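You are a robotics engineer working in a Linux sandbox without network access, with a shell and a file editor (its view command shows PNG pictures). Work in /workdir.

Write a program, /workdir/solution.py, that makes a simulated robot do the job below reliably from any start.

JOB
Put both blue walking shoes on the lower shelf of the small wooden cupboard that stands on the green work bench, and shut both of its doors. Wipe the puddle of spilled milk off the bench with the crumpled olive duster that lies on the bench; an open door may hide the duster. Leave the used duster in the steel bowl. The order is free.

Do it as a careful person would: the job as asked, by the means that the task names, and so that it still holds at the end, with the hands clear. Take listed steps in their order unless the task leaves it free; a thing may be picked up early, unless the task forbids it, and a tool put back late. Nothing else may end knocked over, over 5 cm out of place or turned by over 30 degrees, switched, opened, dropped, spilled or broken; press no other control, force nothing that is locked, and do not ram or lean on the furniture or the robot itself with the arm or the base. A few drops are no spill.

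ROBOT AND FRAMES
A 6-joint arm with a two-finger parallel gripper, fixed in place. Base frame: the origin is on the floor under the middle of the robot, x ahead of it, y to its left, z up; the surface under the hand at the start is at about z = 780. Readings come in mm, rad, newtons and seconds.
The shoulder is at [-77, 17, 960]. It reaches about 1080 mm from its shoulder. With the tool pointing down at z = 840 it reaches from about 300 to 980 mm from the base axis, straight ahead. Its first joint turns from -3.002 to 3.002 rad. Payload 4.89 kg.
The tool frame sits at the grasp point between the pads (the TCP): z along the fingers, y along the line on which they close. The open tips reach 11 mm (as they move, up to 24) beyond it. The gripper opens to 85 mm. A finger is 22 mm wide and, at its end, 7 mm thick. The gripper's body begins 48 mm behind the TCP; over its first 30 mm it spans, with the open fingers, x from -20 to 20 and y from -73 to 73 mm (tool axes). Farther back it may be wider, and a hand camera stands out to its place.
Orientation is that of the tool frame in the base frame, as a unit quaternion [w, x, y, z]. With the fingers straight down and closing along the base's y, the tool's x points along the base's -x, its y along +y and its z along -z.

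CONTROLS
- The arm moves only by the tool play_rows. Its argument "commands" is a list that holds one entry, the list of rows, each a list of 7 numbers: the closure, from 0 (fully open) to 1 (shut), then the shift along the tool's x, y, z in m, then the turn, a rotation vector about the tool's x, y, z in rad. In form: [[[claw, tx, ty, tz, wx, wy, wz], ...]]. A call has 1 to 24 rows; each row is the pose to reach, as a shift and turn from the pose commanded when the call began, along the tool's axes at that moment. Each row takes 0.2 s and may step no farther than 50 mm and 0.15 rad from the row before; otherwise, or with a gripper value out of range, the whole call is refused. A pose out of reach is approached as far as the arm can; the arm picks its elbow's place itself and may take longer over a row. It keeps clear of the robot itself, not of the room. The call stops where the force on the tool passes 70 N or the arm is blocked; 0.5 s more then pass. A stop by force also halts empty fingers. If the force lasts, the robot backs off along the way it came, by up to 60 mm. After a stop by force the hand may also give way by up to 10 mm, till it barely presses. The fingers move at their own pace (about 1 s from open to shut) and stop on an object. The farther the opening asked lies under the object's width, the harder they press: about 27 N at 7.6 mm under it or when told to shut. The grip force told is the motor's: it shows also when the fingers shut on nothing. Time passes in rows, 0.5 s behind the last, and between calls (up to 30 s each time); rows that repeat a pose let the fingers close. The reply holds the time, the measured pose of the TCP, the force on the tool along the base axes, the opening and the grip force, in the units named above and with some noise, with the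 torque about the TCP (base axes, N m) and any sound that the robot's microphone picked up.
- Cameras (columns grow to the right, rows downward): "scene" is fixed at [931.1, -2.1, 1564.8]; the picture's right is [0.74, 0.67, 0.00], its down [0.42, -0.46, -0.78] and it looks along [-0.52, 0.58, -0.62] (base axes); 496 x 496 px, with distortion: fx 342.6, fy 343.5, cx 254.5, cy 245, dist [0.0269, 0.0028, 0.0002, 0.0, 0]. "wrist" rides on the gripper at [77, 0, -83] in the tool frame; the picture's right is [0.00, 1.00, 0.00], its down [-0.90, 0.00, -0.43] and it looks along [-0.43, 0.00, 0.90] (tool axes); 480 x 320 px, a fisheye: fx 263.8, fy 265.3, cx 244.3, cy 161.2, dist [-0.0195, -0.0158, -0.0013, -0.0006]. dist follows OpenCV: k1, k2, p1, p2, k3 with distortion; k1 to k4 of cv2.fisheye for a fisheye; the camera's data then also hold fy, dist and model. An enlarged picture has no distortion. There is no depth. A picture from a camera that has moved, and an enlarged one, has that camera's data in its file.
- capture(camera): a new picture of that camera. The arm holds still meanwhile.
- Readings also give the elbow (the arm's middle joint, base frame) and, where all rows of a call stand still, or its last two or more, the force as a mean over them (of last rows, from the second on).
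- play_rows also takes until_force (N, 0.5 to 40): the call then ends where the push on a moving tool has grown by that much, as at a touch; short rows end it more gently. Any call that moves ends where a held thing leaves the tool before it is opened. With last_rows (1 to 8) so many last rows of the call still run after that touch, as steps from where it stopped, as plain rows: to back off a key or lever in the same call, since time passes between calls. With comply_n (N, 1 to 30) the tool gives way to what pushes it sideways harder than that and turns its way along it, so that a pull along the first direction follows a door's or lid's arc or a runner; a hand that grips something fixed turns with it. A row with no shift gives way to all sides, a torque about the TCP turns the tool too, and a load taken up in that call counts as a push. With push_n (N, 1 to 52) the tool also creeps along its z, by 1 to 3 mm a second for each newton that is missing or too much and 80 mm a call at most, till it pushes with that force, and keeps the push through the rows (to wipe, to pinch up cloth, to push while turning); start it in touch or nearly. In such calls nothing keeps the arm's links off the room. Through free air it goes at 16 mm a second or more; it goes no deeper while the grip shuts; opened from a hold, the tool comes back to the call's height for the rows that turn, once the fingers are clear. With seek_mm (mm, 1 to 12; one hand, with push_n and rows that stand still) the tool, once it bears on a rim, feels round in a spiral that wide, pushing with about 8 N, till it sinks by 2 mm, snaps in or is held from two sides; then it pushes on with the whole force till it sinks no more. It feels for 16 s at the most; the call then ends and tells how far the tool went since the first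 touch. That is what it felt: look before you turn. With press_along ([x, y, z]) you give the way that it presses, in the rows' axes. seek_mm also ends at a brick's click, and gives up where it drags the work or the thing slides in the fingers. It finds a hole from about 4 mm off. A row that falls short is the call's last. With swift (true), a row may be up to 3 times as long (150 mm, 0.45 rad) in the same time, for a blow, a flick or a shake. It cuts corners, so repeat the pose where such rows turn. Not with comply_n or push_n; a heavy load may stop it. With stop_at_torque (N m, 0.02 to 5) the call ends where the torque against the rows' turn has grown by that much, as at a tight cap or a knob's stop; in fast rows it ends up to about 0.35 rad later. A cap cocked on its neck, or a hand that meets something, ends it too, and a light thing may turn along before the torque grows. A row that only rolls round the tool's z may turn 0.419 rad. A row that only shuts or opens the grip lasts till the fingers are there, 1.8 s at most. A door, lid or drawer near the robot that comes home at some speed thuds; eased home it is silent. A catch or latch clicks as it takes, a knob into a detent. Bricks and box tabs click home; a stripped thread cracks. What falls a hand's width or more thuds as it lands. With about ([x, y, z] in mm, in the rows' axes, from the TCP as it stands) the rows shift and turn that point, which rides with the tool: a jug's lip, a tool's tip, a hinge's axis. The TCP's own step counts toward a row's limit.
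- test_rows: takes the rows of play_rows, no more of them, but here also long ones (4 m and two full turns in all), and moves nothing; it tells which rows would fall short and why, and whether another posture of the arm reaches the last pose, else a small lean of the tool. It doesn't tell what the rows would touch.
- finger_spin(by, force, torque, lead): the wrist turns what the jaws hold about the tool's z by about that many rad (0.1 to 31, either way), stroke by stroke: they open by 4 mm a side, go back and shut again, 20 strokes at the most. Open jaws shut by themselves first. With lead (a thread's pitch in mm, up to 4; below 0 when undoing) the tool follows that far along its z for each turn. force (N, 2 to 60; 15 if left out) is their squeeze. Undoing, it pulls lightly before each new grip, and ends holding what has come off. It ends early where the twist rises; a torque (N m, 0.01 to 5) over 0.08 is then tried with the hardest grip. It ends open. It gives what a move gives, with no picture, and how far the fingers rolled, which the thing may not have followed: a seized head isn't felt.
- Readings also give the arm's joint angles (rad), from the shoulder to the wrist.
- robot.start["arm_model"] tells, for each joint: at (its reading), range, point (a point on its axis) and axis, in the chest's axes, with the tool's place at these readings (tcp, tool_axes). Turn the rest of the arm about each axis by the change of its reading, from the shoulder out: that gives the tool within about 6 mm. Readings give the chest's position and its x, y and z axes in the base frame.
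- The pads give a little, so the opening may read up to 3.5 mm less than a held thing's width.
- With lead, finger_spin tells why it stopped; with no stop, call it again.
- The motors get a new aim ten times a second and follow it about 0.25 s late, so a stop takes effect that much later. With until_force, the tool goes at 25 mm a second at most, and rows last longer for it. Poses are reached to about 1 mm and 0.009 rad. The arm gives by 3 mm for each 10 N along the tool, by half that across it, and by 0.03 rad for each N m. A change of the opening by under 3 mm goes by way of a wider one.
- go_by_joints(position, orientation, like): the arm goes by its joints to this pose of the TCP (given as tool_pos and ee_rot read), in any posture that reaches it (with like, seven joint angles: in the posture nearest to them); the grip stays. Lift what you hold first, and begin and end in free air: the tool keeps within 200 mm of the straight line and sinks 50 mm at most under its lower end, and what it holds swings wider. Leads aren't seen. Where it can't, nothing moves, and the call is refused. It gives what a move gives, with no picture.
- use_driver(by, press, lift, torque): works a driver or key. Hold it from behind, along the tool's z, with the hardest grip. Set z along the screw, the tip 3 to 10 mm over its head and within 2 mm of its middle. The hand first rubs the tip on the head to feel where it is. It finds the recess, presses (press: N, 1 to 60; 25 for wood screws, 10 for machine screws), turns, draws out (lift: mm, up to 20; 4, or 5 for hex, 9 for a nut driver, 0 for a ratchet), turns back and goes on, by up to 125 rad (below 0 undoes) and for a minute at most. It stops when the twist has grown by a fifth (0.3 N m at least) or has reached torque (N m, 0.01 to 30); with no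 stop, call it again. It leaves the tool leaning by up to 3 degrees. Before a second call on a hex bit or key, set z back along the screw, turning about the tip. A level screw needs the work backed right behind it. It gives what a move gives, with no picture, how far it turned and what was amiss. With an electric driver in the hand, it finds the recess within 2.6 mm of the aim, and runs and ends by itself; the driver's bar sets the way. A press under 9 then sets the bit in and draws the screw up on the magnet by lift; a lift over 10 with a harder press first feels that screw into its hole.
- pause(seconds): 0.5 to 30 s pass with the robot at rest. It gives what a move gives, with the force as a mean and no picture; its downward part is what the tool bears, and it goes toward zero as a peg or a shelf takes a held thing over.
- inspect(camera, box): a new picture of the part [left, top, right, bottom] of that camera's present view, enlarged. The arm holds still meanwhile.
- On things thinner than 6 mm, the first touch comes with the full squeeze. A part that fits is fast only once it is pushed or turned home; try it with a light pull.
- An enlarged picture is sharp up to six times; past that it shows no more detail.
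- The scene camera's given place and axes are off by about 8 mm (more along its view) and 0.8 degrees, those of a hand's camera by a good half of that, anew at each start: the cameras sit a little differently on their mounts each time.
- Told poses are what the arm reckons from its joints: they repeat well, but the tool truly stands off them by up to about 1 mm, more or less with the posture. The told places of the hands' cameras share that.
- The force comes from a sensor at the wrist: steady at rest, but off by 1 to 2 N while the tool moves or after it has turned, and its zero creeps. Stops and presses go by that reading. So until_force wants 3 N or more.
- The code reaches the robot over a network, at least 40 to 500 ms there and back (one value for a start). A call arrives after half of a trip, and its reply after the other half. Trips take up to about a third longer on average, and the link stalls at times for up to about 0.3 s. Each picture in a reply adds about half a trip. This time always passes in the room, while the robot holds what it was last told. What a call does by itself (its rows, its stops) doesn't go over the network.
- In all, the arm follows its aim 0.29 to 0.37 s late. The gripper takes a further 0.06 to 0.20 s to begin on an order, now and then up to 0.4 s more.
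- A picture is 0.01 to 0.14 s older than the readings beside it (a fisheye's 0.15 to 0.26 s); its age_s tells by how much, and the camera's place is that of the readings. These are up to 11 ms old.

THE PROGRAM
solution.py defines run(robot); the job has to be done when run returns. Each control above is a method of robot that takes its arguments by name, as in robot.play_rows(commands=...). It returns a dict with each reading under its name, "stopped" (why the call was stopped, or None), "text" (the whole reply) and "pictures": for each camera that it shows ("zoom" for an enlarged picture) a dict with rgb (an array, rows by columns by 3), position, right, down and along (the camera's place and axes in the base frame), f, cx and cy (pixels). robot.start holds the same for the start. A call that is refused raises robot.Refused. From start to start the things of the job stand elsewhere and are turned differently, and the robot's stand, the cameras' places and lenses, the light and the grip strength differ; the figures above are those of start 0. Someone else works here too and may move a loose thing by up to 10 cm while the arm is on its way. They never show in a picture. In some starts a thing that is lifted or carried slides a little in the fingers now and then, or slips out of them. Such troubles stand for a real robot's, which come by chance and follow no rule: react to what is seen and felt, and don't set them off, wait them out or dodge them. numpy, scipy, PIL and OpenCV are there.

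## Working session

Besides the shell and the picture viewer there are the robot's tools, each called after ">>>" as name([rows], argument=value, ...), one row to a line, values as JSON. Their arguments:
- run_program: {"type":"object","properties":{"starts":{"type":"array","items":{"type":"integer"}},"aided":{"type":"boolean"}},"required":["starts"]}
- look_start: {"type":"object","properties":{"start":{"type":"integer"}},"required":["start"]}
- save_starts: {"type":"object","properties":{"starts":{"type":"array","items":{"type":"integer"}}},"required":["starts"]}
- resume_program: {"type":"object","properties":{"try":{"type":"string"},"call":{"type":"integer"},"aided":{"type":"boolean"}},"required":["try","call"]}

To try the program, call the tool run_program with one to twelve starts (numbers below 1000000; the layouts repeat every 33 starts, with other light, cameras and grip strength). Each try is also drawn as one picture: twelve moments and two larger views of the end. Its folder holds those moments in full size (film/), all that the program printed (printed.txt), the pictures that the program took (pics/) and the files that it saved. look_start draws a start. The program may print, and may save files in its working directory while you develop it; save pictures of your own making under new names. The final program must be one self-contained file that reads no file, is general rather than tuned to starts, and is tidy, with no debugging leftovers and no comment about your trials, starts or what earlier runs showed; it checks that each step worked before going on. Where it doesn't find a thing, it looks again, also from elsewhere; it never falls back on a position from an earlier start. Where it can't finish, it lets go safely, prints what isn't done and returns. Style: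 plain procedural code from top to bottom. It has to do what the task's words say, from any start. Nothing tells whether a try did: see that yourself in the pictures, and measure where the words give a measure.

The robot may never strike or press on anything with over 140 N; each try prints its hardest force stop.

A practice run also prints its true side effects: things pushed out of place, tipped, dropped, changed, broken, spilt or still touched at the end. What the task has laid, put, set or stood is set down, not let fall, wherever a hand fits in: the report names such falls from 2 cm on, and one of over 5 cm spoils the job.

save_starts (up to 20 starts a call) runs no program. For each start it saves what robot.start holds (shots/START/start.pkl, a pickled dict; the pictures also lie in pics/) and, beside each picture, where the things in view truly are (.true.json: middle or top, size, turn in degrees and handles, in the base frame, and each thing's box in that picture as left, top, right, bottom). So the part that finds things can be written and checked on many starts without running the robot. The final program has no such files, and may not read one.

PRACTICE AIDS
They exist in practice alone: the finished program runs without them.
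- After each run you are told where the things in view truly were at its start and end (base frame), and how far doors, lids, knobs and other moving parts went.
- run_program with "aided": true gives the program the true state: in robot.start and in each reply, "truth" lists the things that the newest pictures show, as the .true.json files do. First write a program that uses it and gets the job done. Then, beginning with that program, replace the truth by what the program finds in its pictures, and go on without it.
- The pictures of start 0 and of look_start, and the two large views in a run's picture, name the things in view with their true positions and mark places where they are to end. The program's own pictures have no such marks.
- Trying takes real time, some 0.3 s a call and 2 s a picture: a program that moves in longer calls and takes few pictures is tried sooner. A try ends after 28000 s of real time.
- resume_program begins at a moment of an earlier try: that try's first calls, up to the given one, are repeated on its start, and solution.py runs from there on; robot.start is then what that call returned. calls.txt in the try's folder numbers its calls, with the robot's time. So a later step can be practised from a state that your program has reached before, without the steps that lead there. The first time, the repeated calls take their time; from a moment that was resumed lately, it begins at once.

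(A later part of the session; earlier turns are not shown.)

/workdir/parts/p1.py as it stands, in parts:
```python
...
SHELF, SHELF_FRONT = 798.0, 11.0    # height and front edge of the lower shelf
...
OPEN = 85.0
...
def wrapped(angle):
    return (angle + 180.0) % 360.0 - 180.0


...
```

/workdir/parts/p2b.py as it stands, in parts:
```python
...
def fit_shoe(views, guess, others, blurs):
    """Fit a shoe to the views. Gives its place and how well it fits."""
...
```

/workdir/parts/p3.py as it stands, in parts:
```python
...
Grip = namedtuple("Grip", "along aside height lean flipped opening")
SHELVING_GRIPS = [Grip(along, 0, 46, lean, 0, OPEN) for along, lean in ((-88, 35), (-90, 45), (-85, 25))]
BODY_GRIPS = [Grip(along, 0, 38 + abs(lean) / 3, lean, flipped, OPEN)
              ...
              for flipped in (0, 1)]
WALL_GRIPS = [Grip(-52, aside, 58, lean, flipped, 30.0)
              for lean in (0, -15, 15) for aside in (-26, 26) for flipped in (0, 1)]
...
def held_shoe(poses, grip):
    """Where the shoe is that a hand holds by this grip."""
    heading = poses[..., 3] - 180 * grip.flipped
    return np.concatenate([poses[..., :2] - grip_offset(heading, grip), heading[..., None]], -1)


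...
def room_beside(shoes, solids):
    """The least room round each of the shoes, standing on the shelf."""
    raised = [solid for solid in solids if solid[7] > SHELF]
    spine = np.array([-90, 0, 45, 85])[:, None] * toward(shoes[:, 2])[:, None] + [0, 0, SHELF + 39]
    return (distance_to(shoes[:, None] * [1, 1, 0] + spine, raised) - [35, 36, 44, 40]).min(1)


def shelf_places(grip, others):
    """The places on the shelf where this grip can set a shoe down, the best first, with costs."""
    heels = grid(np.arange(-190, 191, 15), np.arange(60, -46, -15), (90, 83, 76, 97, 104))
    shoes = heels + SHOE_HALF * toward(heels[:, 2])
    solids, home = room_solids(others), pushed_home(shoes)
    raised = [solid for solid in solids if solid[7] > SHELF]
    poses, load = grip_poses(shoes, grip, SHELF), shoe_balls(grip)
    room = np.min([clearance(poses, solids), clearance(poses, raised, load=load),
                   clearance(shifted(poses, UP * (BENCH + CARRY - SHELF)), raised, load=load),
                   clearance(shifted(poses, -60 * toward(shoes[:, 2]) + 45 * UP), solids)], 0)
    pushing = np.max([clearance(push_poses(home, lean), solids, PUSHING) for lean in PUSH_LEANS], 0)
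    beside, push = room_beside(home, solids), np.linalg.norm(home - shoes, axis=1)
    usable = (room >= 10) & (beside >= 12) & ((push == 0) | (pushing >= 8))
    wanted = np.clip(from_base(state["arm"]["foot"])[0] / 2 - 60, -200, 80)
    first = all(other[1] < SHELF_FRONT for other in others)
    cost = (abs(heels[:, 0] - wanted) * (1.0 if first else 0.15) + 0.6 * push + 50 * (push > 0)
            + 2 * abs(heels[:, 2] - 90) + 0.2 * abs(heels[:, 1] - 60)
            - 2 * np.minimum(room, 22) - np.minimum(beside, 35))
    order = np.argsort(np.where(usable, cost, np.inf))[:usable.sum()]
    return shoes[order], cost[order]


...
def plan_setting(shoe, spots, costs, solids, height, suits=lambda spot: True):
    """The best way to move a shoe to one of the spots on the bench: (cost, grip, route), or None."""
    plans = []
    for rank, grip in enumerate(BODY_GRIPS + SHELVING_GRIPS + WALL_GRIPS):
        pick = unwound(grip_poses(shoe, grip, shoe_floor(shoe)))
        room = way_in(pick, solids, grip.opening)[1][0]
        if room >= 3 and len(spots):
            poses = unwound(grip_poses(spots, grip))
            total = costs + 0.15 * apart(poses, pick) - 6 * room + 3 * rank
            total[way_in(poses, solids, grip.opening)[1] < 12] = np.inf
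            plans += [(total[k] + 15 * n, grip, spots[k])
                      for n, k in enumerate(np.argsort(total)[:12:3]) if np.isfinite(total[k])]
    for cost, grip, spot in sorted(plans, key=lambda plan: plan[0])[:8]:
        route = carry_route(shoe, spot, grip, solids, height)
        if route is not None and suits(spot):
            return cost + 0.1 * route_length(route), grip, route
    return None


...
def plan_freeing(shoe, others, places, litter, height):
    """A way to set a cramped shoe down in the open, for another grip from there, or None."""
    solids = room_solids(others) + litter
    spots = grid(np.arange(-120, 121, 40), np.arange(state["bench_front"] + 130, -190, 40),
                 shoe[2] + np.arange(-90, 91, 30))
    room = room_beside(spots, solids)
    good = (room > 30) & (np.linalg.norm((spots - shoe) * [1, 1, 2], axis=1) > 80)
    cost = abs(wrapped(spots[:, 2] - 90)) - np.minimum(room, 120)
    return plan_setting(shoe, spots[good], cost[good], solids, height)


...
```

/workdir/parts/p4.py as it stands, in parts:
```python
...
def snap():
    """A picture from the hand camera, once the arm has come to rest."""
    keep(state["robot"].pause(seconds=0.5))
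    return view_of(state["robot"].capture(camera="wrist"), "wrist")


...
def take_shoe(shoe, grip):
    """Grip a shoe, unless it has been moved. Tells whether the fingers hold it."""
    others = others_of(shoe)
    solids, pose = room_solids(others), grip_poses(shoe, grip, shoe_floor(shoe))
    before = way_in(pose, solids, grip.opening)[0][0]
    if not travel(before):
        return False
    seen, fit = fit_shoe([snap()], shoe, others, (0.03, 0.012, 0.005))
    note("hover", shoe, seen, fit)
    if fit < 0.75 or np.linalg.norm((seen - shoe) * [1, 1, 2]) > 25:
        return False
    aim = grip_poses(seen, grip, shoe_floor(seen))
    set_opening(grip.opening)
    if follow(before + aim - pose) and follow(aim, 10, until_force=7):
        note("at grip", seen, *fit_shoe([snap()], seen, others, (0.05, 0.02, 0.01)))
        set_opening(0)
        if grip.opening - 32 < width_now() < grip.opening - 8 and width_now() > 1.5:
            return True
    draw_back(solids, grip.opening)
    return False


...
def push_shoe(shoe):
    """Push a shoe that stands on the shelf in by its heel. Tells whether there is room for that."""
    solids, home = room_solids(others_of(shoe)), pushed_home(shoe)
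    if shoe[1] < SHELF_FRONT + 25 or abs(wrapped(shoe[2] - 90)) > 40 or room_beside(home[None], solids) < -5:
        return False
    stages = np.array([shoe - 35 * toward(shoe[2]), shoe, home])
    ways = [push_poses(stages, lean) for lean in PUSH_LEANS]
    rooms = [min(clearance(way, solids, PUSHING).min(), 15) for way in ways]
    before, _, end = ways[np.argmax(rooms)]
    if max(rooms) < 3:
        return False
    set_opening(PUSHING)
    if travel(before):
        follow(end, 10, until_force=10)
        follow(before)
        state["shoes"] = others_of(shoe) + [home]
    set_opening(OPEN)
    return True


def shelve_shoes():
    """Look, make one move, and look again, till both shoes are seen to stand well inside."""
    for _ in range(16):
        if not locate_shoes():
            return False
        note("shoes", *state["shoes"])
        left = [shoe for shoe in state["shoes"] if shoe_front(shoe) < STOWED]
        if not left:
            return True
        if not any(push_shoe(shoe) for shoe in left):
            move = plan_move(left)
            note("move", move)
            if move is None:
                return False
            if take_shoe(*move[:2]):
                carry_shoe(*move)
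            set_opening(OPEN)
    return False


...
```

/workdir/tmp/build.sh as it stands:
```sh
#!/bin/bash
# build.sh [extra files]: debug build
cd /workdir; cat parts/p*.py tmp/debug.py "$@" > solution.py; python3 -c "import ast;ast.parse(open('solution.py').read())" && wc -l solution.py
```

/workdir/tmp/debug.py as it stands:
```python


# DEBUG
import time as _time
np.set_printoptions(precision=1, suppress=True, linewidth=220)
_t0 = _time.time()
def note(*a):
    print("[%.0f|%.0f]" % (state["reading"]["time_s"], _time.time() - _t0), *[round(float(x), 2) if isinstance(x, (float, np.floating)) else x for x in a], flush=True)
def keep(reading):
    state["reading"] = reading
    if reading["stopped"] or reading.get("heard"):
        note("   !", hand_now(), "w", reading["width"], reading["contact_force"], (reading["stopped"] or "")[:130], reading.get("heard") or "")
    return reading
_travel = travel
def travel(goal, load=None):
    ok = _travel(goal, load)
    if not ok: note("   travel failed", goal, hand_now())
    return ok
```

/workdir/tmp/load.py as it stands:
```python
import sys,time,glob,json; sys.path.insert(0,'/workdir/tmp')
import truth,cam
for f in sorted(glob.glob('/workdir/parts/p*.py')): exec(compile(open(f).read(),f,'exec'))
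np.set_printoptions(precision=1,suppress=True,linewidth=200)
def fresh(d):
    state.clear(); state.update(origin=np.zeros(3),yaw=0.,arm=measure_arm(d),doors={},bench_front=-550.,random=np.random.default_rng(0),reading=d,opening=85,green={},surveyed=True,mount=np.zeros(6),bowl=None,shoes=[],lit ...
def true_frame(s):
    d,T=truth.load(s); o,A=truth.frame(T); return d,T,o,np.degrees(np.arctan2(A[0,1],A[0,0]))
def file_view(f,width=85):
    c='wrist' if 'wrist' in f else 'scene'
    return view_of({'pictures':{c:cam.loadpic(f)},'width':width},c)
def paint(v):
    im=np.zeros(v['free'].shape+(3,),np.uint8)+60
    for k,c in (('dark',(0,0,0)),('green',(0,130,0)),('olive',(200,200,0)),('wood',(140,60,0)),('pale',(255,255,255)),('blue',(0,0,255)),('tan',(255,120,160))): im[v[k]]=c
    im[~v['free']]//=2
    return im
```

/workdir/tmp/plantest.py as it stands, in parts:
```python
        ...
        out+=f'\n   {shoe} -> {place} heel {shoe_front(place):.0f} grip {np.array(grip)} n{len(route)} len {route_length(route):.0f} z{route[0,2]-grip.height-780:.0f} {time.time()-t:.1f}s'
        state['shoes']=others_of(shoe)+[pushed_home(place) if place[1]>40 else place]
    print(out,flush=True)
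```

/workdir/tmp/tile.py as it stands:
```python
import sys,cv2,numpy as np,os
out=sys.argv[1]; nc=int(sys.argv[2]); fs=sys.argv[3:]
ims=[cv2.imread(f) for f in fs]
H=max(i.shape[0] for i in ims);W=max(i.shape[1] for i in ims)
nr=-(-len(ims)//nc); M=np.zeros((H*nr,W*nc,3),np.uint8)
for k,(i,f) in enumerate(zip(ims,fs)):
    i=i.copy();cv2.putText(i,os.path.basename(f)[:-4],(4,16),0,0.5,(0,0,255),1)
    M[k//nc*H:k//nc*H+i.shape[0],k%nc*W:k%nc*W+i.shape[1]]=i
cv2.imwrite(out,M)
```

```bash
cd /workdir && ls runs/010_start3/film runs/010_start3/pics | grep png | tr '\n' ' '; grep -n "w 6" runs/005_start3/printed.txt | cut -c1-170; sed -n 20,45p runs/010_start3/calls.txt | cut -c1-150
```

```text
00_0s.png 01_24s.png 02_52s.png 03_83s.png 04_131s.png 05_173s.png 06_225s.png 07_281s.png 08_356s.png 09_466s.png 10_582s.png 11_699s.png 000_scene.png 000_wrist.png 005_wrist.png 009_wrist.png 013_wrist.png 017_wrist.png 021_wrist.png 025_wrist.png 029_wrist.png 041_wrist.png 045_wrist.png 052_wrist.png 065_wrist.png 069_wrist.png 073_wrist.png 079_wrist.png 095_wrist.png 098_wrist.png 103_wrist.png 109_wrist.png 120_wrist.png 124_wrist.png 128_wrist.png 134_wrist.png 146_wrist.png 149_wrist.png 154_wrist.png 159_wrist.png 170_wrist.png 174_wrist.png 178_wrist.png 184_wrist.png 195_wrist.png 198_wrist.png 202_wrist.png 208_wrist.png 219_wrist.png 222_wrist.png 227_wrist.png 232_wrist.png 243_wrist.png 246_wrist.png 250_wrist.png 256_wrist.png 267_wrist.png 270_wrist.png 274_wrist.png 280_wrist.png 290_wrist.png 293_wrist.png 298_wrist.png 303_wrist.png 314_wrist.png 318_wrist.png 328_wrist.png 337_wrist.png 8:t 18.9 pos [557.3, -17.3, 813.2] err [0.1 0.5 1.2] [ 0.001 -0.004 -0.   ] F [-0.2, 0.1, 1.6] T [0.15, -0.26, 0.03] w 68.4 35.2 q [-0.31  0.32  0.    2.15  2.48  1.57  0
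10:t 21.3 pos [557.5, -17.7, 851.8] err [ 0.3  0.1 -0.2] [ 0.001  0.006 -0.003] F [-1.0, 0.4, -2.4] T [0.0, -0.1, 0.01] w 68.4 34.9 q [-0.31  0.25  0.    2.11  2.35  1.57
13:t 27.4 pos [631.7, -48.0, 852.0] err [ 0.3 -0.3  0. ] [ 0.004 -0.001 -0.003] F [-1.2, 0.6, -2.3] T [-0.05, -0.1, 0.01] w 68.4 35.1 q [-0.32  0.39  0.    1.9   2.29  1.
14:t 28.9 pos [557.8, -17.2, 851.4] err [ 0.6  0.6 -0.6] [ 0.004 -0.003 -0.   ] F [-0.5, 0.3, -2.7] T [0.01, -0.04, 0.02] w 68.4 34.4 q [-0.31  0.25  0.    2.12  2.37  1.
29:t 32.6 pos [557.8, -17.3, 813.4] err [ 0.6  0.5 11.4] [ 0.004 -0.003 -0.   ] F [0.3, 0.0, -1.2] T [0.0, 0.14, -0.01] w 68.4 35.2 q [-0.31  0.32  0.    2.15  2.48  1.57
37:t 45.2 pos [518.7, -4.6, 815.5] err [-0.4  0.2  0.5] [ 0.     0.002 -0.   ] F [-0.5, -0.3, 0.3] T [0.07, -0.02, -0.01] w 64.3 35.1 q [-0.31  0.25  0.    2.25  2.5   1.
39:t 47.6 pos [518.7, -4.9, 855.2] err [-0.4 -0.1  0.2] [ 0.001  0.006 -0.   ] F [-0.3, 0.2, -1.8] T [0.03, 0.11, -0.01] w 64.3 35.5 q [-0.3   0.16  0.    2.21  2.37  1.5
42:t 53.8 pos [593.2, -34.7, 854.2] err [-0.1  0.  -0.8] [-0.004  0.001 -0.   ] F [-0.5, -0.1, -1.6] T [0.06, 0.1, 0.0] w 64.3 35.3 q [-0.32  0.31  0.    2.01  2.32  1.57
43:t 55.4 pos [518.9, -5.3, 854.6] err [-0.2 -0.5 -0.4] [-0.004  0.001 -0.   ] F [-0.3, -0.3, -1.4] T [0.09, 0.1, -0.01] w 64.3 35.2 q [-0.31  0.16  0.    2.22  2.38  1.5
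58:t 59.2 pos [518.5, -4.7, 815.6] err [-0.6  0.1 10.6] [-0.002 -0.002 -0.   ] F [-0.1, 0.0, -1.6] T [0.07, 0.11, 0.01] w 64.3 35.1 q [-0.3   0.25  0.    2.25  2.5   1.57
66:t 72.2 pos [515.5, -8.4, 828.2] err [-2.2 -0.5  0.2] [ 0.002 -0.     0.005] F [5.0, -3.8, 2.0] T [0.47, 0.74, 0.2] w 62.4 35.8 q [-0.29  0.53  0.    2.65  3.94  1.61  
68:t 75.2 pos [514.8, -8.8, 858.8] err [-2.8 -0.9 -1.2] [-0.006 -0.008  0.005] F [1.5, -1.3, -1.9] T [0.18, 0.3, 0.1] w 62.4 35.0 q [-0.29  0.39  0.    2.66  3.81  1.61  
71:t 81.2 pos [589.8, -36.8, 859.9] err [-2.5 -0.2 -0.1] [-0.004 -0.008  0.006] F [0.6, -0.7, -2.0] T [0.11, 0.19, 0.07] w 62.4 34.7 q [-0.31  0.44  0.    2.46  3.66  1.6
72:t 82.7 pos [514.9, -9.0, 859.1] err [-2.7 -1.1 -0.9] [-0.006 -0.008  0.005] F [1.5, -1.4, -2.1] T [0.21, 0.26, 0.13] w 62.4 35.5 q [-0.3   0.39  0.    2.66  3.81  1.61
87:t 86.1 pos [515.4, -9.1, 827.9] err [-2.2 -1.2 17.9] [ 0.001 -0.002  0.007] F [2.1, -1.7, -2.5] T [0.07, -0.07, -0.01] w 62.4 34.6 q [-0.3   0.53  0.    2.66  3.95  1.
20 46.8 s play_rows
21 48.3 s pause
22 48.7 s capture
23 50.3 s play_rows
24 51.8 s play_rows
25 56.5 s play_rows
26 57.8 s play_rows
27 60.1 s play_rows
28 61.5 s play_rows
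29 64.8 s play_rows
30 66.3 s pause
31 66.8 s capture
32 72.5 s play_rows
33 74.0 s pause
34 74.4 s capture
35 76.0 s play_rows
36 77.7 s play_rows
37 83.0 s play_rows
38 84.6 s pause
39 85.1 s capture
40 88.2 s play_rows
41 90.1 s play_rows
42 113.3 s play_rows
43 116.1 s play_rows
44 117.9 s play_rows
45 120.3 s play_rows
```

View /workdir/runs/010_start3/film.png

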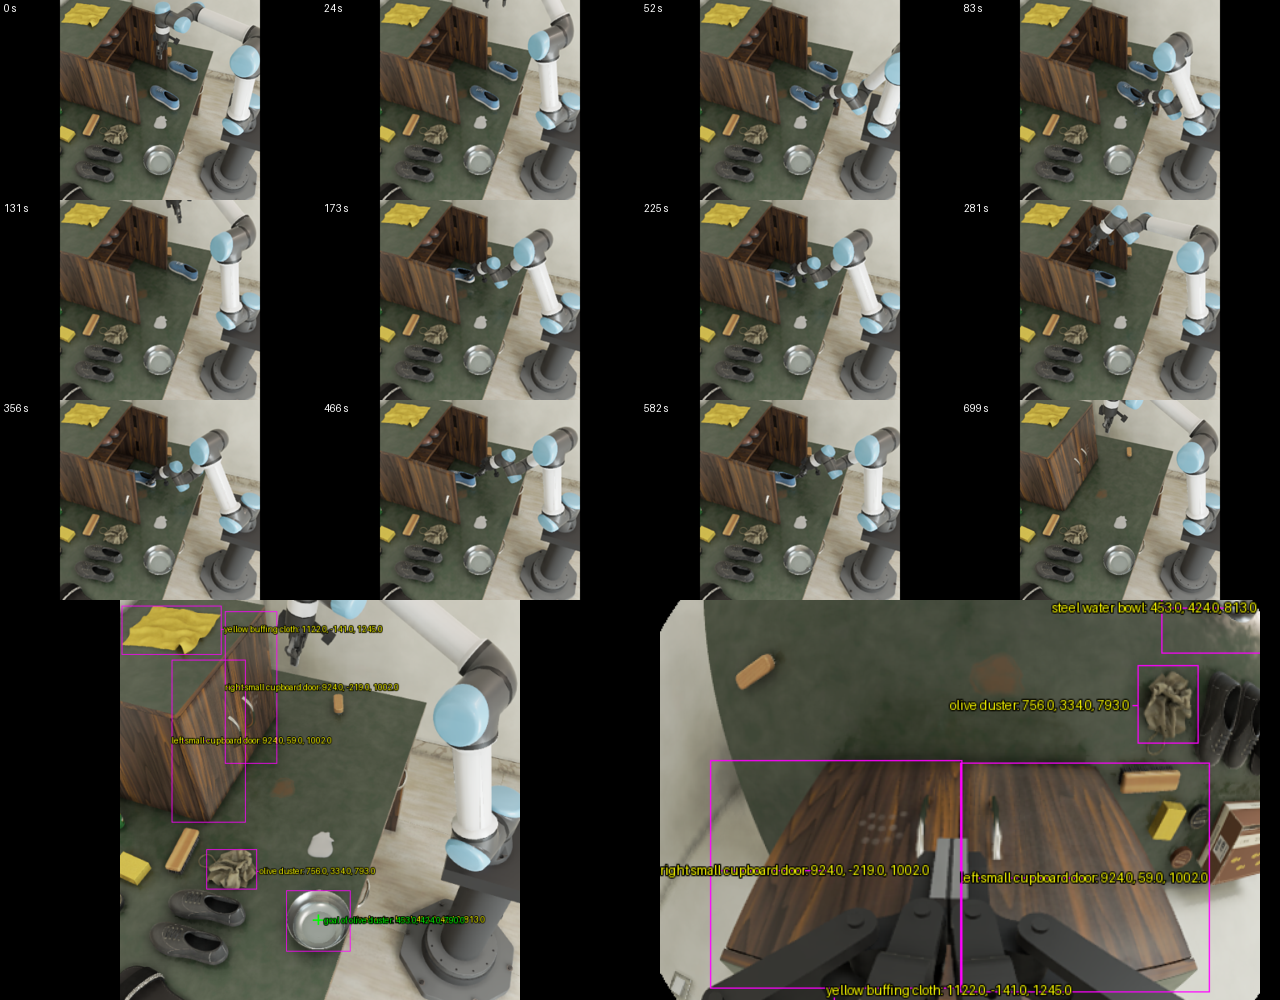

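```bash
cd /workdir/runs/010_start3 && python3 ../../tmp/tile.py ../../tmp/a.png 4 pics/{021,025,029,041,045,052,065,069,073,079,095,098,103,109}_wrist.png film/05_173s.png film/02_52s.png
```

```text
(no output)
```

View /workdir/tmp/a.png

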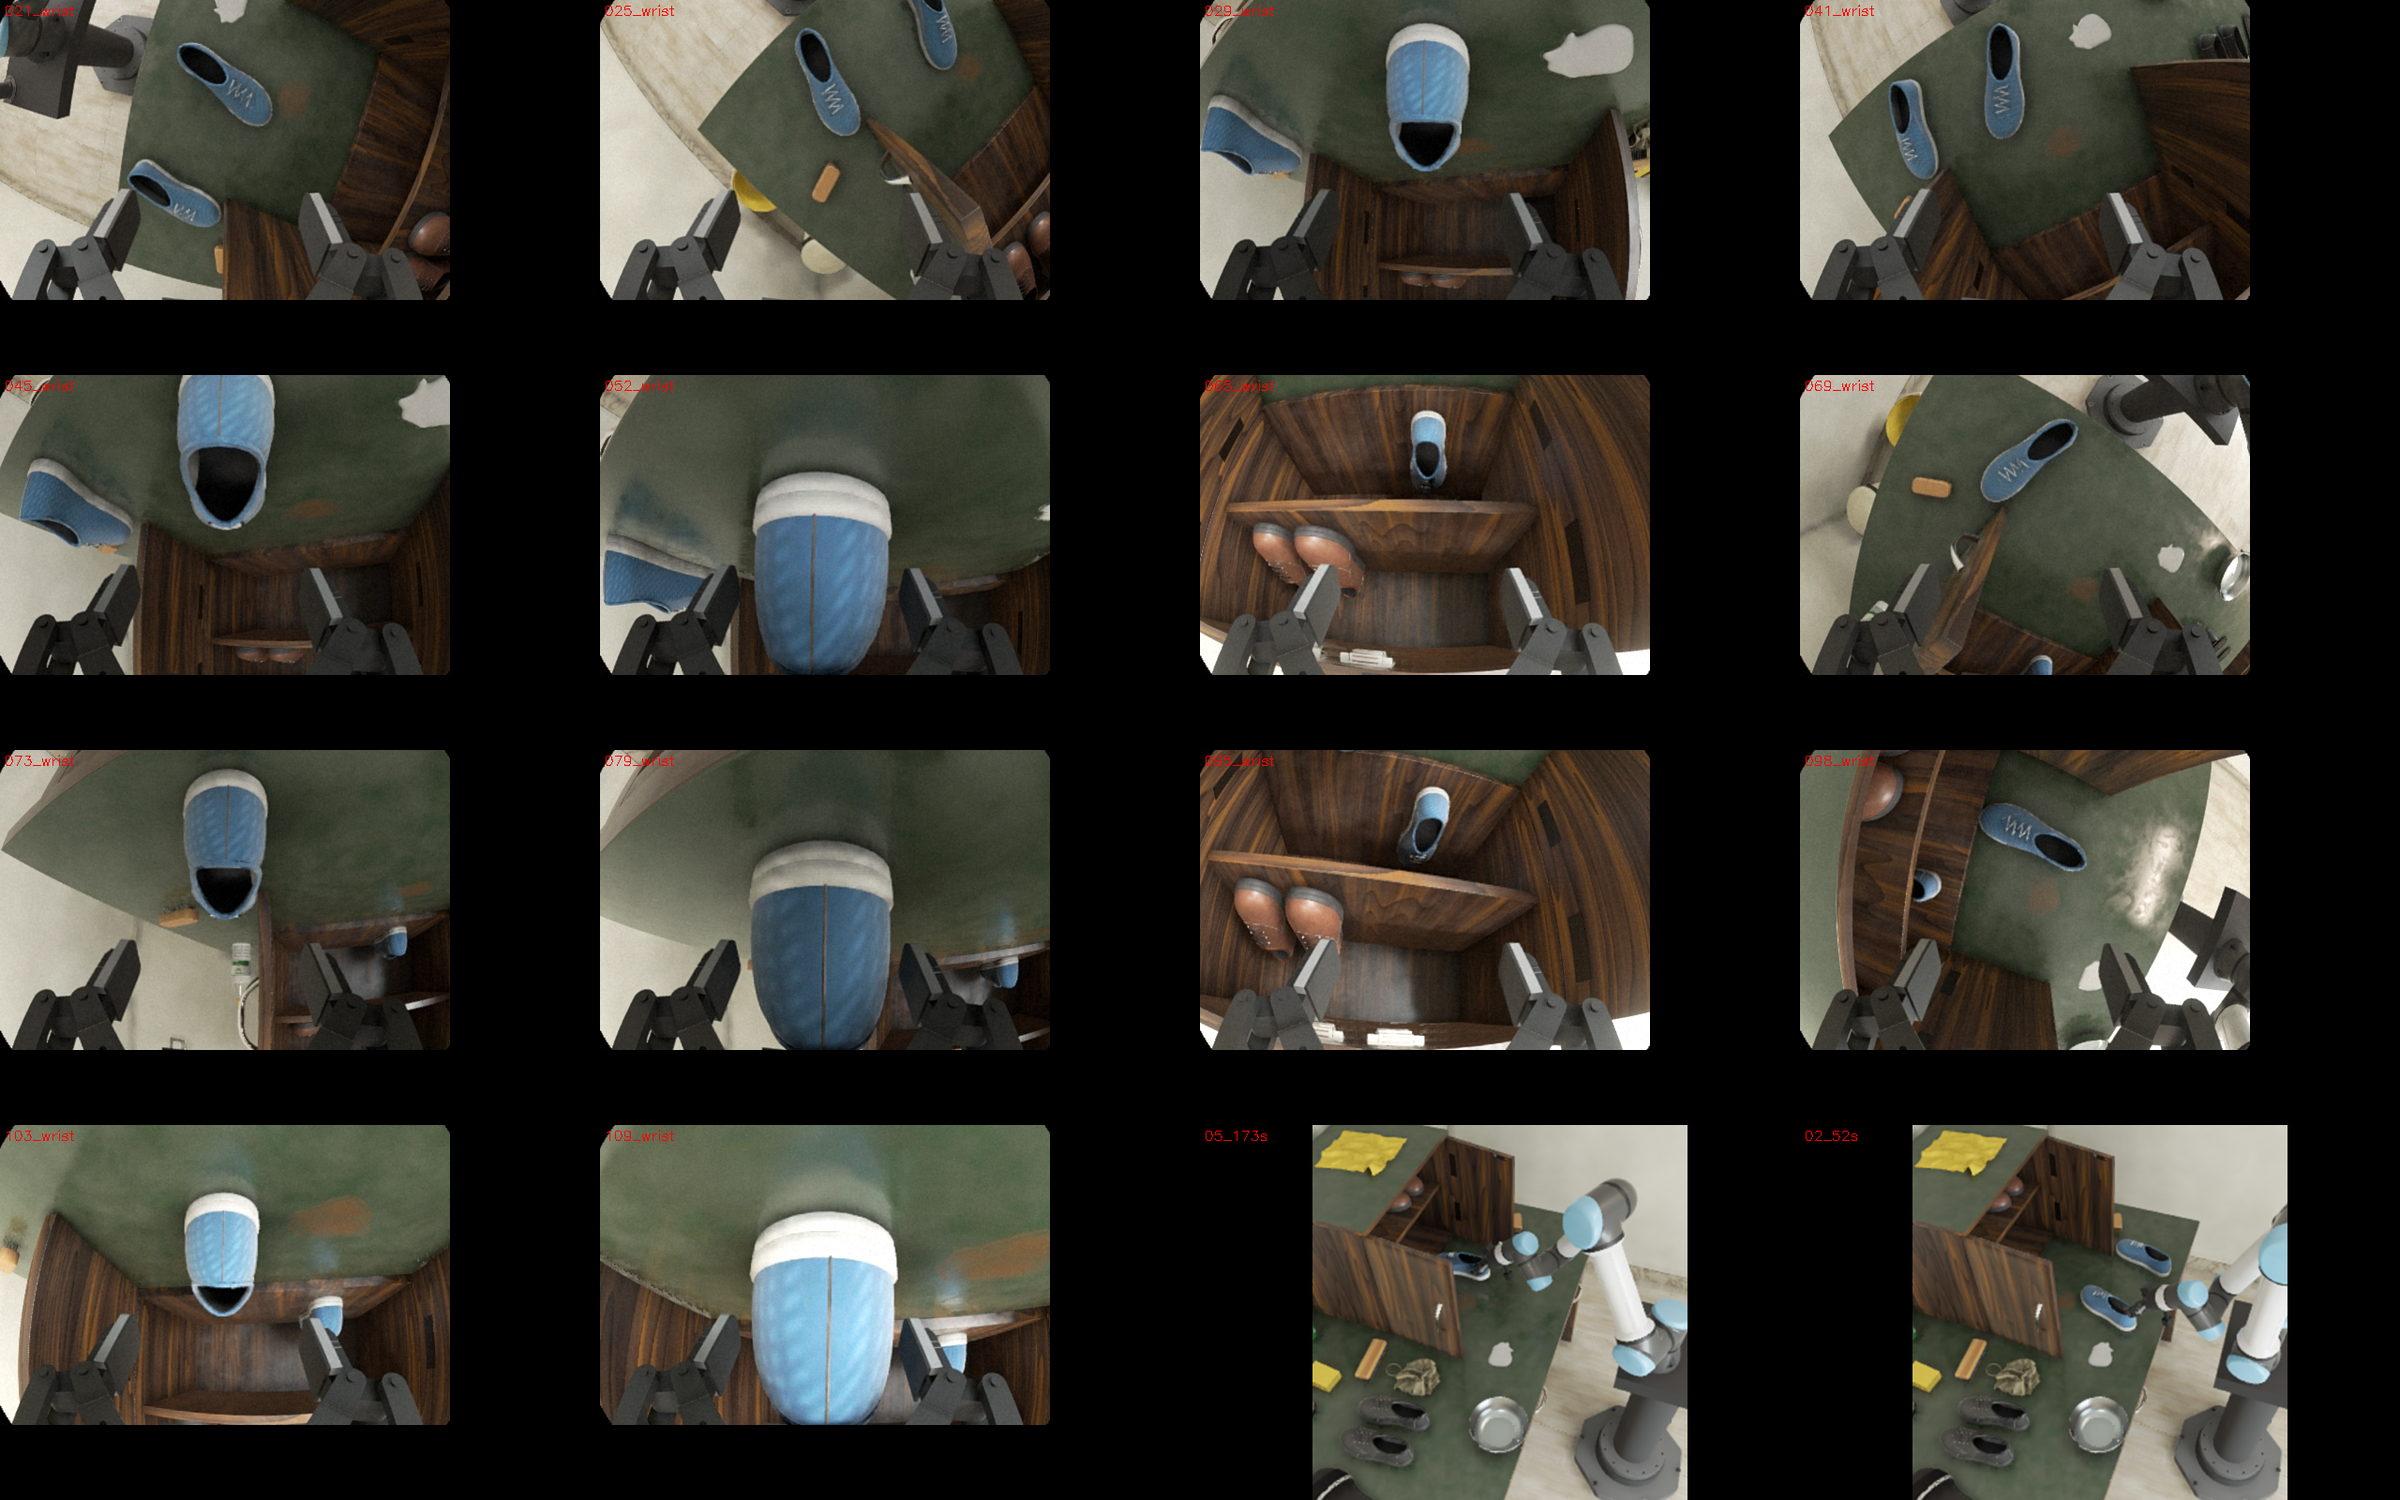

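```bash
cd /workdir && python3 - <<'E'
s=open('parts/p3.py').read()
a=s.index('SHELVING_GRIPS = '); b=s.index('WALL_GRIPS = ')
s=s[:a]+'''SHELVING_GRIPS = [Grip(-38, 0, 36 + lean / 3.5, lean, 0, OPEN) for lean in (28, 20, 12)]
BODY_GRIPS = [Grip(along, 0, 36 + abs(lean) / 3.5, lean, flipped, OPEN)
              for along, lean in ((-35, 0), (-35, -20), (-38, 20), (-60, 0), (-60, -20), (-85, 0))
              for flipped in (0, 1)]
'''+s[b:]
s=s.replace("np.arange(60, -46, -15)","np.arange(0, -76, -12)")
s=s.replace("((push == 0) | (pushing >= 8))","(pushing >= 8)")
s=s.replace("+ 0.6 * push + 50 * (push > 0)\n            + 2 * abs(heels[:, 2] - 90) + 0.2 * abs(heels[:, 1] - 60)\n            - 2 *","+ 0.6 * push\n            + 2 * abs(heels[:, 2] - 90) - 2 *")
s=s.replace("BODY_GRIPS + SHELVING_GRIPS + WALL_GRIPS","BODY_GRIPS + WALL_GRIPS")
open('parts/p3.py','w').write(s)
s=open('parts/p4.py').read()
s=s.replace('''        note("at grip", seen, *fit_shoe([snap()], seen, others, (0.05, 0.02, 0.01)))
''','')
s=s.replace('note("move", move)','note("move", *(move and (move[0], tuple(round(x) for x in move[1]), held_shoe(move[2][-1], move[1]), len(move[2])) or ()))')
open('parts/p4.py','w').write(s)
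s=open('tmp/debug.py').read()
s=s.replace("for x in a], flush=True)","for x in a], flush=True, file=_log)").replace("_t0 = ","_log = open('log.txt', 'w')\n_t0 = ")
s=s.replace('''(reading["stopped"] or "")[:130]''','''(reading["stopped"] or "").replace("the force on the tool changed by as much as was asked", "TOUCH").split(";")[0][:130]''')
open('tmp/debug.py','w').write(s)
E
export OMP_NUM_THREADS=1 OPENBLAS_NUM_THREADS=1; python3 tmp/plantest.py $(seq 0 15) > tmp/pa.txt 2>&1 & python3 tmp/plantest.py $(seq 16 32) > tmp/pb.txt 2>&1; wait; cat tmp/pa.txt tmp/pb.txt | sed 's/\. / /g; s/  */ /g; s/\.\]/]/g; s/ 0 85\]/]/; s/grip//' | awk '/foot/{printf "\n%s", $1; next}{printf " |%s", $0}' | sed 's/\[[^]]*\] -> //g; s/ heel -*[0-9]*//g; s/ z40//g'
```

```text
0 | [ -40 -220 84]  [-35 0 36 0] n2 len 169 3.0s | [ 40 -260 84]  [-35 0 36 0] n2 len 89 2.8s | [ -40 -220 84]  [-35 0 36 0] n2 len 89 2.8s | [ 40 -260 84]  [-35 0 36 0] n2 len 89 3.0s | [ -40 -220 84]  [-35 0 36 0] n2 len 89 3.2s | [ 40 -260 84]  [-35 0 36 0] n2 len 89 3.2s | [ -40 -220 84]  [-35 0 36 0] n2 len 89 3.1s
1 | [-130 77 90]  [-38 0 44 28] n2 len 515 1.3s | [-25 49 76]  [-38 0 44 28] n3 len 723 0.7s
2 | [-160 65 90]  [-38 0 42 20] n2 len 576 1.3s | [-25 77 90]  [-38 0 44 28] n3 len 687 0.7s
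3 | [-100 77 90]  [-38 0 44 28] n2 len 420 1.3s | [20 77 90]  [-38 0 44 28] n6 len 623 0.7s
4 | [-130 77 90]  [-38 0 44 28] n2 len 367 1.2s | [-25 49 76]  [-38 0 44 28] n3 len 711 0.5s
5 | [-130 65 90]  [-38 0 42 20] n3 len 373 1.4s | [ 5 77 90]  [-38 0 44 28] n3 len 716 0.7s
6 | [-175 89 90]  [-38 0 44 28] n3 len 612 1.1s | [-40 77 90]  [-38 0 44 28] n3 len 606 0.5s
7 | [-85 77 90]  [-38 0 44 28] n3 len 512 1.1s | [20 76 83]  [-38 0 44 28] n3 len 544 0.5s
8 | [-85 77 90]  [-38 0 44 28] n4 len 892 1.4s | [ 60 -160 120]  [-35 0 36 0] n3 len 251 3.0s | [20 76 83]  [-38 0 44 28] n3 len 276 0.5s
9 | [-100 77 90]  [-38 0 44 28] n3 len 507 2.9s | [20 77 90]  [-38 0 44 28] n4 len 639 0.8s
10 | [-100 -160 150]  [-35 0 36 0 1 85] n2 len 343 3.7s | [-85 77 90]  [-38 0 44 28] n2 len 283 1.0s | [ 60 -160 30]  [-52 -26 58 0 0 30] n3 len 440 1.8s | [20 76 83]  [-38 0 44 28] n2 len 270 0.5s
11 | [-55 77 90]  [-38 0 44 28] n2 len 265 1.3s | [-160 76 97]  [-38 0 44 28] n3 len 492 0.5s
12 | [-130 77 90]  [-38 0 44 28] n3 len 262 1.9s | [-25 49 76]  [-38 0 44 28] n2 len 422 0.5s
13 | [-160 77 90]  [-38 0 44 28] n2 len 233 1.5s | [-25 77 90]  [-38 0 44 28] n2 len 560 0.5s
14 | [-130 77 90]  [-38 0 44 28] n2 len 476 1.0s | [ 5 77 90]  [-38 0 44 28] n3 len 441 0.6s
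15 | [-145 65 90]  [-38 0 42 20] n5 len 858 1.5s | [ -20 -160 150]  [-35 0 36 0 1 85] n2 len 300 3.2s | [-10 77 90]  [-38 0 44 28] n2 len 284 0.6s
16 | [-55 53 90]  [-38 0 39 12] n3 len 614 1.0s | [-140 -160 120]  [-35 0 36 0 1 85] n3 len 513 3.1s | [-160 76 97]  [-38 0 44 28] n2 len 244 0.5s
17 | [-85 77 90]  [-38 0 44 28] n3 len 582 1.3s | [20 76 83]  [-38 0 44 28] n3 len 655 0.6s
18 | [-70 77 90]  [-38 0 44 28] n2 len 431 1.0s | [35 76 83]  [-38 0 44 28] n3 len 595 0.5s
19 | [-85 77 90]  [-38 0 44 28] n2 len 344 0.9s | [ 60 -160 30]  [-35 0 36 0] n3 len 418 2.8s | [20 76 83]  [-38 0 44 28] n2 len 270 0.5s
20 | [-160 77 90]  [-38 0 44 28] n2 len 384 1.6s | [-25 77 90]  [-38 0 44 28] n2 len 720 0.5s
21 | [-130 77 90]  [-38 0 44 28] n3 len 588 1.1s | [ -20 -160 150]  [-35 0 36 0 1 85] n2 len 332 3.6s | [ 5 77 90]  [-38 0 44 28] n2 len 283 0.5s
22 | [-55 77 90]  [-38 0 44 28] n3 len 571 1.2s | [-160 76 97]  [-38 0 44 28] n3 len 618 0.6s
23 | [-160 77 90]  [-38 0 44 28] n2 len 504 1.2s | [-25 77 90]  [-38 0 44 28] n3 len 649 0.6s
24 | [-70 77 90]  [-38 0 44 28] n4 len 590 1.2s | [ 20 -160 30]  [-35 0 36 0 1 85] n2 len 375 2.9s | [35 76 83]  [-38 0 44 28] n2 len 273 0.5s
25 | [-100 77 90]  [-38 0 44 28] n3 len 479 1.0s | [ 20 -160 120]  [-35 0 36 0 1 85] n2 len 464 3.0s | [20 77 90]  [-38 0 44 28] n3 len 252 0.6s
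26 | [-100 77 90]  [-38 0 44 28] n2 len 238 1.2s | [ 60 -160 120]  [-35 0 36 0 1 85] n3 len 436 3.1s | [20 77 90]  [-38 0 44 28] n3 len 263 0.6s
27 | [-100 -160 150]  [-35 0 36 0 1 85] n2 len 317 21.7s | [-130 77 90]  [-38 0 44 28] n2 len 290 1.2s | [ 5 77 90]  [-38 0 44 28] n3 len 572 0.5s
28 | [-160 77 90]  [-38 0 44 28] n3 len 629 1.0s | [ 20 -160 120]  [-35 0 36 0 1 85] n3 len 401 2.6s | [-25 77 90]  [-38 0 44 28] n2 len 257 0.5s
29 | [-70 77 90]  [-38 0 44 28] n2 len 253 1.5s | [35 76 83]  [-38 0 44 28] n3 len 712 0.8s
30 | [-55 77 90]  [-38 0 44 28] n2 len 314 1.0s | [-160 64 97]  [-38 0 42 20] n3 len 464 0.6s
31 | [-130 77 90]  [-38 0 44 28] n2 len 434 1.0s | [-25 49 76]  [-38 0 44 28] n3 len 465 0.5s
32 | [-100 77 90]  [-38 0 44 28] n3 len 746 1.2s | [ 60 -160 120]  [-85 0 36 0] n3 len 126 2.3s | [20 77 90]  [-38 0 44 28] n3 len 263 0.5s
```

```bash
cd /workdir && python3 - <<'E'
s=open('parts/p3.py').read()
s=s.replace("np.arange(0, -76, -12)","np.arange(-24, -145, -12)")
s=s.replace('''    room = room_beside(spots, solids)
    good = (room > 30) & (np.linalg.norm((spots - shoe) * [1, 1, 2], axis=1) > 80)
''','''    room = room_beside(spots, solids)
    good = (room > 30) & (np.linalg.norm((spots - shoe) * [1, 1, 2], axis=1) > 80)
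    good &= any(len(costs) for _, costs in places.values())
''')
open('parts/p3.py','w').write(s)
s=open('parts/p4.py').read()
s=s.replace('''    if shoe[1] < SHELF_FRONT + 25 or abs(wrapped(shoe[2] - 90)) > 40 or room_beside(home[None], solids) < -5:
''','''    if shoe[1] < SHELF_FRONT - 60 or abs(wrapped(shoe[2] - 90)) > 40 or room_beside(home[None], solids) < -5:
''')
open('parts/p4.py','w').write(s)
s=open('tmp/plantest.py').read()
s=s.replace("x[1]<40","x[1]<100").replace("place[1]>40","place[1]>-50")
open('tmp/plantest.py','w').write(s)
E
python3 tmp/plantest.py 0 1 12; tmp/build.sh
```

```text
0 foot [-470. -974.]
   [ -78. -385.   84.] -> [-160.   29.   90.] heel -96 grip [-38.   0.  44.  28.   0.  85.] n2 len 421 z40 1.5s
   [ 163. -515.    0.] -> [-85.  13.  76.] heel -109 grip [-38.   0.  44.  28.   0.  85.] n2 len 584 z40 0.6s
1 foot [-587. -832.]
   [ -67. -435.   73.] -> [-130.   77.   90.] heel -48 grip [-38.   0.  44.  28.   0.  85.] n2 len 515 z40 1.6s
   [ 315. -402.   22.] -> [-25.  40.  83.] heel -84 grip [-38.   0.  44.  28.   0.  85.] n3 len 729 z40 0.9s
12 foot [-587. -831.]
   [-127. -156.   58.] -> [-130.   77.   90.] heel -48 grip [-38.   0.  44.  28.   0.  85.] n3 len 262 z40 2.3s
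   [ -21. -343.    1.] -> [-25.  40.  83.] heel -84 grip [-38.   0.  44.  28.   0.  85.] n2 len 426 z40 0.6s
1291 solution.py
```

>>> run_program(starts=[0,10,15,12])

```text
start 0: the program ran to its end; ended at 495 s after 227 calls; force stops 0; side effects: none; picture: runs/011_start0/film.png
truly, at the start (base frame, mm): walking shoe middle [452.0, 589.0, 819.0], turned 84.0 degrees; small cupboard lower shelf top [530.0, 1175.0, 798.0], turned 0.0 degrees; walking shoe middle [693.0, 459.0, 819.0], turned 0.0 degrees; left small cupboard door middle [248.0, 844.0, 1002.0], turned to 95.0 degrees (shut 0.0, open 112.0); right small cupboard door middle [777.0, 845.0, 1002.0], turned to 80.0 degrees (shut 0.0, open 112.0); olive duster middle [116.0, 806.0, 793.0], its own corners [[54.0, 868.0, 781.0], [75.0, 749.0, 782.0], [145.0, 749.0, 782.0], [151.0, 870.0, 782.0]], 36% lying open; steel water bowl middle [26.0, 522.0, 813.0], turned 128.0 degrees
truly, at the end (base frame, mm): small cupboard lower shelf top [530.0, 1175.0, 798.0], turned 0.0 degrees; left small cupboard door middle [391.0, 974.0, 1002.0], turned to -0.0 degrees (shut 0.0, open 112.0); right small cupboard door middle [669.0, 974.0, 1002.0], turned to -0.0 degrees (shut 0.0, open 112.0); olive duster middle [116.0, 806.0, 793.0], its own corners [[54.0, 868.0, 781.0], [75.0, 749.0, 782.0], [145.0, 749.0, 782.0], [151.0, 870.0, 782.0]], 36% lying open; steel water bowl middle [26.0, 522.0, 813.0], turned 128.0 degrees
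truly, parts that move: left small cupboard door turns from 0 (shut) to 112 (open) degrees: 95 at the start, -0 to 95 on the way, -0 at the end; right small cupboard door turns from 0 (shut) to 112 (open) degrees: 80 at the start, -0 to 80 on the way, -0 at the end; middle bench drawer slides from 0 (shut) to 330 (open) mm: 0 at the start, 0 to 0 on the way, 0 at the end; right bench drawer slides from 0 (shut) to 330 (open) mm: 0 at the start, 0 to 0 on the way, 0 at the end
shoes False
doors True

start 10: the program ran to its end; ended at 353 s after 155 calls; force stops 0; side effects: none; picture: runs/011_start10/film.png
truly, at the start (base frame, mm): walking shoe middle [516.0, 529.0, 819.0], turned -141.0 degrees; small cupboard lower shelf top [852.0, 739.0, 798.0], turned -45.0 degrees; walking shoe middle [641.0, 276.0, 819.0], turned -128.0 degrees; left small cupboard door middle [418.0, 704.0, 1002.0], turned to 95.0 degrees (shut 0.0, open 112.0); right small cupboard door middle [794.0, 331.0, 1002.0], turned to 80.0 degrees (shut 0.0, open 112.0); olive duster middle [298.0, 771.0, 793.0], its own corners [[298.0, 858.0, 781.0], [229.0, 760.0, 782.0], [278.0, 709.0, 782.0], [368.0, 791.0, 782.0]], 36% lying open; steel water bowl middle [51.0, 650.0, 813.0], turned -87.0 degrees; sole brush middle [834.0, 156.0, 797.0], turned -25.0 degrees
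truly, at the end (base frame, mm): left small cupboard door middle [611.0, 695.0, 1002.0], turned to -0.0 degrees (shut 0.0, open 112.0); right small cupboard door middle [808.0, 499.0, 1002.0], turned to -0.0 degrees (shut 0.0, open 112.0); olive duster middle [298.0, 771.0, 793.0], its own corners [[298.0, 858.0, 781.0], [229.0, 760.0, 782.0], [278.0, 709.0, 782.0], [368.0, 791.0, 782.0]], 36% lying open; steel water bowl middle [51.0, 650.0, 813.0], turned -87.0 degrees; yellow buffing cloth middle [892.0, 694.0, 1245.0], its own corners [[749.0, 697.0, 1241.0], [903.0, 540.0, 1242.0], [1045.0, 714.0, 1241.0], [873.0, 848.0, 1241.0]], 83% lying open
truly, parts that move: left small cupboard door turns from 0 (shut) to 112 (open) degrees: 95 at the start, -0 to 95 on the way, -0 at the end; right small cupboard door turns from 0 (shut) to 112 (open) degrees: 80 at the start, -0 to 81.7 on the way, -0 at the end; middle bench drawer slides from 0 (shut) to 330 (open) mm: 0 at the start, 0 to 0 on the way, 0 at the end; right bench drawer slides from 0 (shut) to 330 (open) mm: 0 at the start, 0 to 0 on the way, 0 at the end; surface cleaner bottle trigger turns from 0 (shut) to 20 (open) degrees: -0 at the start, -0 to -0 on the way, -0 at the end
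shoes True
doors True

start 15: the program ran to its end; ended at 633 s after 343 calls; force stops 0; side effects: none; picture: runs/011_start15/film.png
truly, at the start (base frame, mm): walking shoe middle [530.0, -56.0, 819.0], turned 152.0 degrees; small cupboard lower shelf top [925.0, -180.0, 798.0], turned -90.0 degrees; walking shoe middle [231.0, -117.0, 819.0], turned 91.0 degrees; left small cupboard door middle [594.0, 102.0, 1002.0], turned to 95.0 degrees (shut 0.0, open 112.0); right small cupboard door middle [595.0, -427.0, 1002.0], turned to 80.0 degrees (shut 0.0, open 112.0); olive duster middle [556.0, 234.0, 793.0], its own corners [[618.0, 296.0, 781.0], [499.0, 275.0, 782.0], [499.0, 205.0, 782.0], [620.0, 199.0, 782.0]], 36% lying open; steel water bowl middle [323.0, 327.0, 813.0], turned 143.0 degrees; yellow buffing cloth middle [922.0, -241.0, 1245.0], its own corners [[822.0, -137.0, 1241.0], [820.0, -357.0, 1242.0], [1043.0, -335.0, 1241.0], [1017.0, -118.0, 1241.0]], 83% lying open; leather shoe middle [938.0, -263.0, 1069.0], turned -180.0 degrees; leather shoe middle [932.0, -367.0, 1069.0], turned 180.0 degrees
truly, at the end (base frame, mm): walking shoe middle [589.0, -156.0, 819.0], turned -176.0 degrees; left small cupboard door middle [724.0, -41.0, 1002.0], turned to -0.0 degrees (shut 0.0, open 112.0); right small cupboard door middle [724.0, -319.0, 1002.0], turned to -0.0 degrees (shut 0.0, open 112.0); olive duster middle [556.0, 234.0, 793.0], its own corners [[618.0, 296.0, 781.0], [499.0, 275.0, 782.0], [499.0, 205.0, 782.0], [620.0, 199.0, 782.0]], 36% lying open; steel water bowl middle [323.0, 327.0, 813.0], turned 143.0 degrees; yellow buffing cloth middle [922.0, -241.0, 1245.0], its own corners [[822.0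, -137.0, 1241.0], [820.0, -357.0, 1242.0], [1043.0, -335.0, 1241.0], [1017.0, -118.0, 1241.0]], 83% lying open
truly, parts that move: left small cupboard door turns from 0 (shut) to 112 (open) degrees: 95 at the start, -0 to 95 on the way, -0 at the end; right small cupboard door turns from 0 (shut) to 112 (open) degrees: 80 at the start, -0 to 80 on the way, -0 at the end; right bench drawer slides from 0 (shut) to 330 (open) mm: 0 at the start, 0 to 0 on the way, 0 at the end
shoes False
doors True

start 12: the program ran to its end; ended at 245 s after 106 calls; force stops 0; side effects: none; picture: runs/011_start12/film.png
truly, at the start (base frame, mm): walking shoe middle [863.0, 153.0, 819.0], turned 13.0 degrees; small cupboard lower shelf top [1205.0, 315.0, 798.0], turned -45.0 degrees; walking shoe middle [806.0, -55.0, 819.0], turned -44.0 degrees; left small cupboard door middle [772.0, 280.0, 1002.0], turned to 95.0 degrees (shut 0.0, open 112.0); right small cupboard door middle [1147.0, -93.0, 1002.0], turned to 80.0 degrees (shut 0.0, open 112.0); olive duster middle [652.0, 347.0, 793.0], its own corners [[652.0, 434.0, 781.0], [583.0, 335.0, 782.0], [632.0, 285.0, 782.0], [722.0, 367.0, 782.0]], 36% lying open; steel water bowl middle [307.0, 301.0, 813.0], turned 135.0 degrees
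truly, at the end (base frame, mm): left small cupboard door middle [965.0, 271.0, 1002.0], turned to -0.0 degrees (shut 0.0, open 112.0); right small cupboard door middle [1162.0, 75.0, 1002.0], turned to -0.0 degrees (shut 0.0, open 112.0); olive duster middle [652.0, 347.0, 793.0], its own corners [[652.0, 434.0, 781.0], [583.0, 335.0, 782.0], [632.0, 285.0, 782.0], [722.0, 367.0, 782.0]], 36% lying open; steel water bowl middle [307.0, 301.0, 813.0], turned 135.0 degrees
truly, parts that move: left small cupboard door turns from 0 (shut) to 112 (open) degrees: 95 at the start, -0 to 95 on the way, -0 at the end; right small cupboard door turns from 0 (shut) to 112 (open) degrees: 80 at the start, -0 to 80 on the way, -0 at the end; middle bench drawer slides from 0 (shut) to 330 (open) mm: 0 at the start, 0 to 0 on the way, 0 at the end; right bench drawer slides from 0 (shut) to 330 (open) mm: 0 at the start, 0 to 0 on the way, 0 at the end
shoes True
doors True
```

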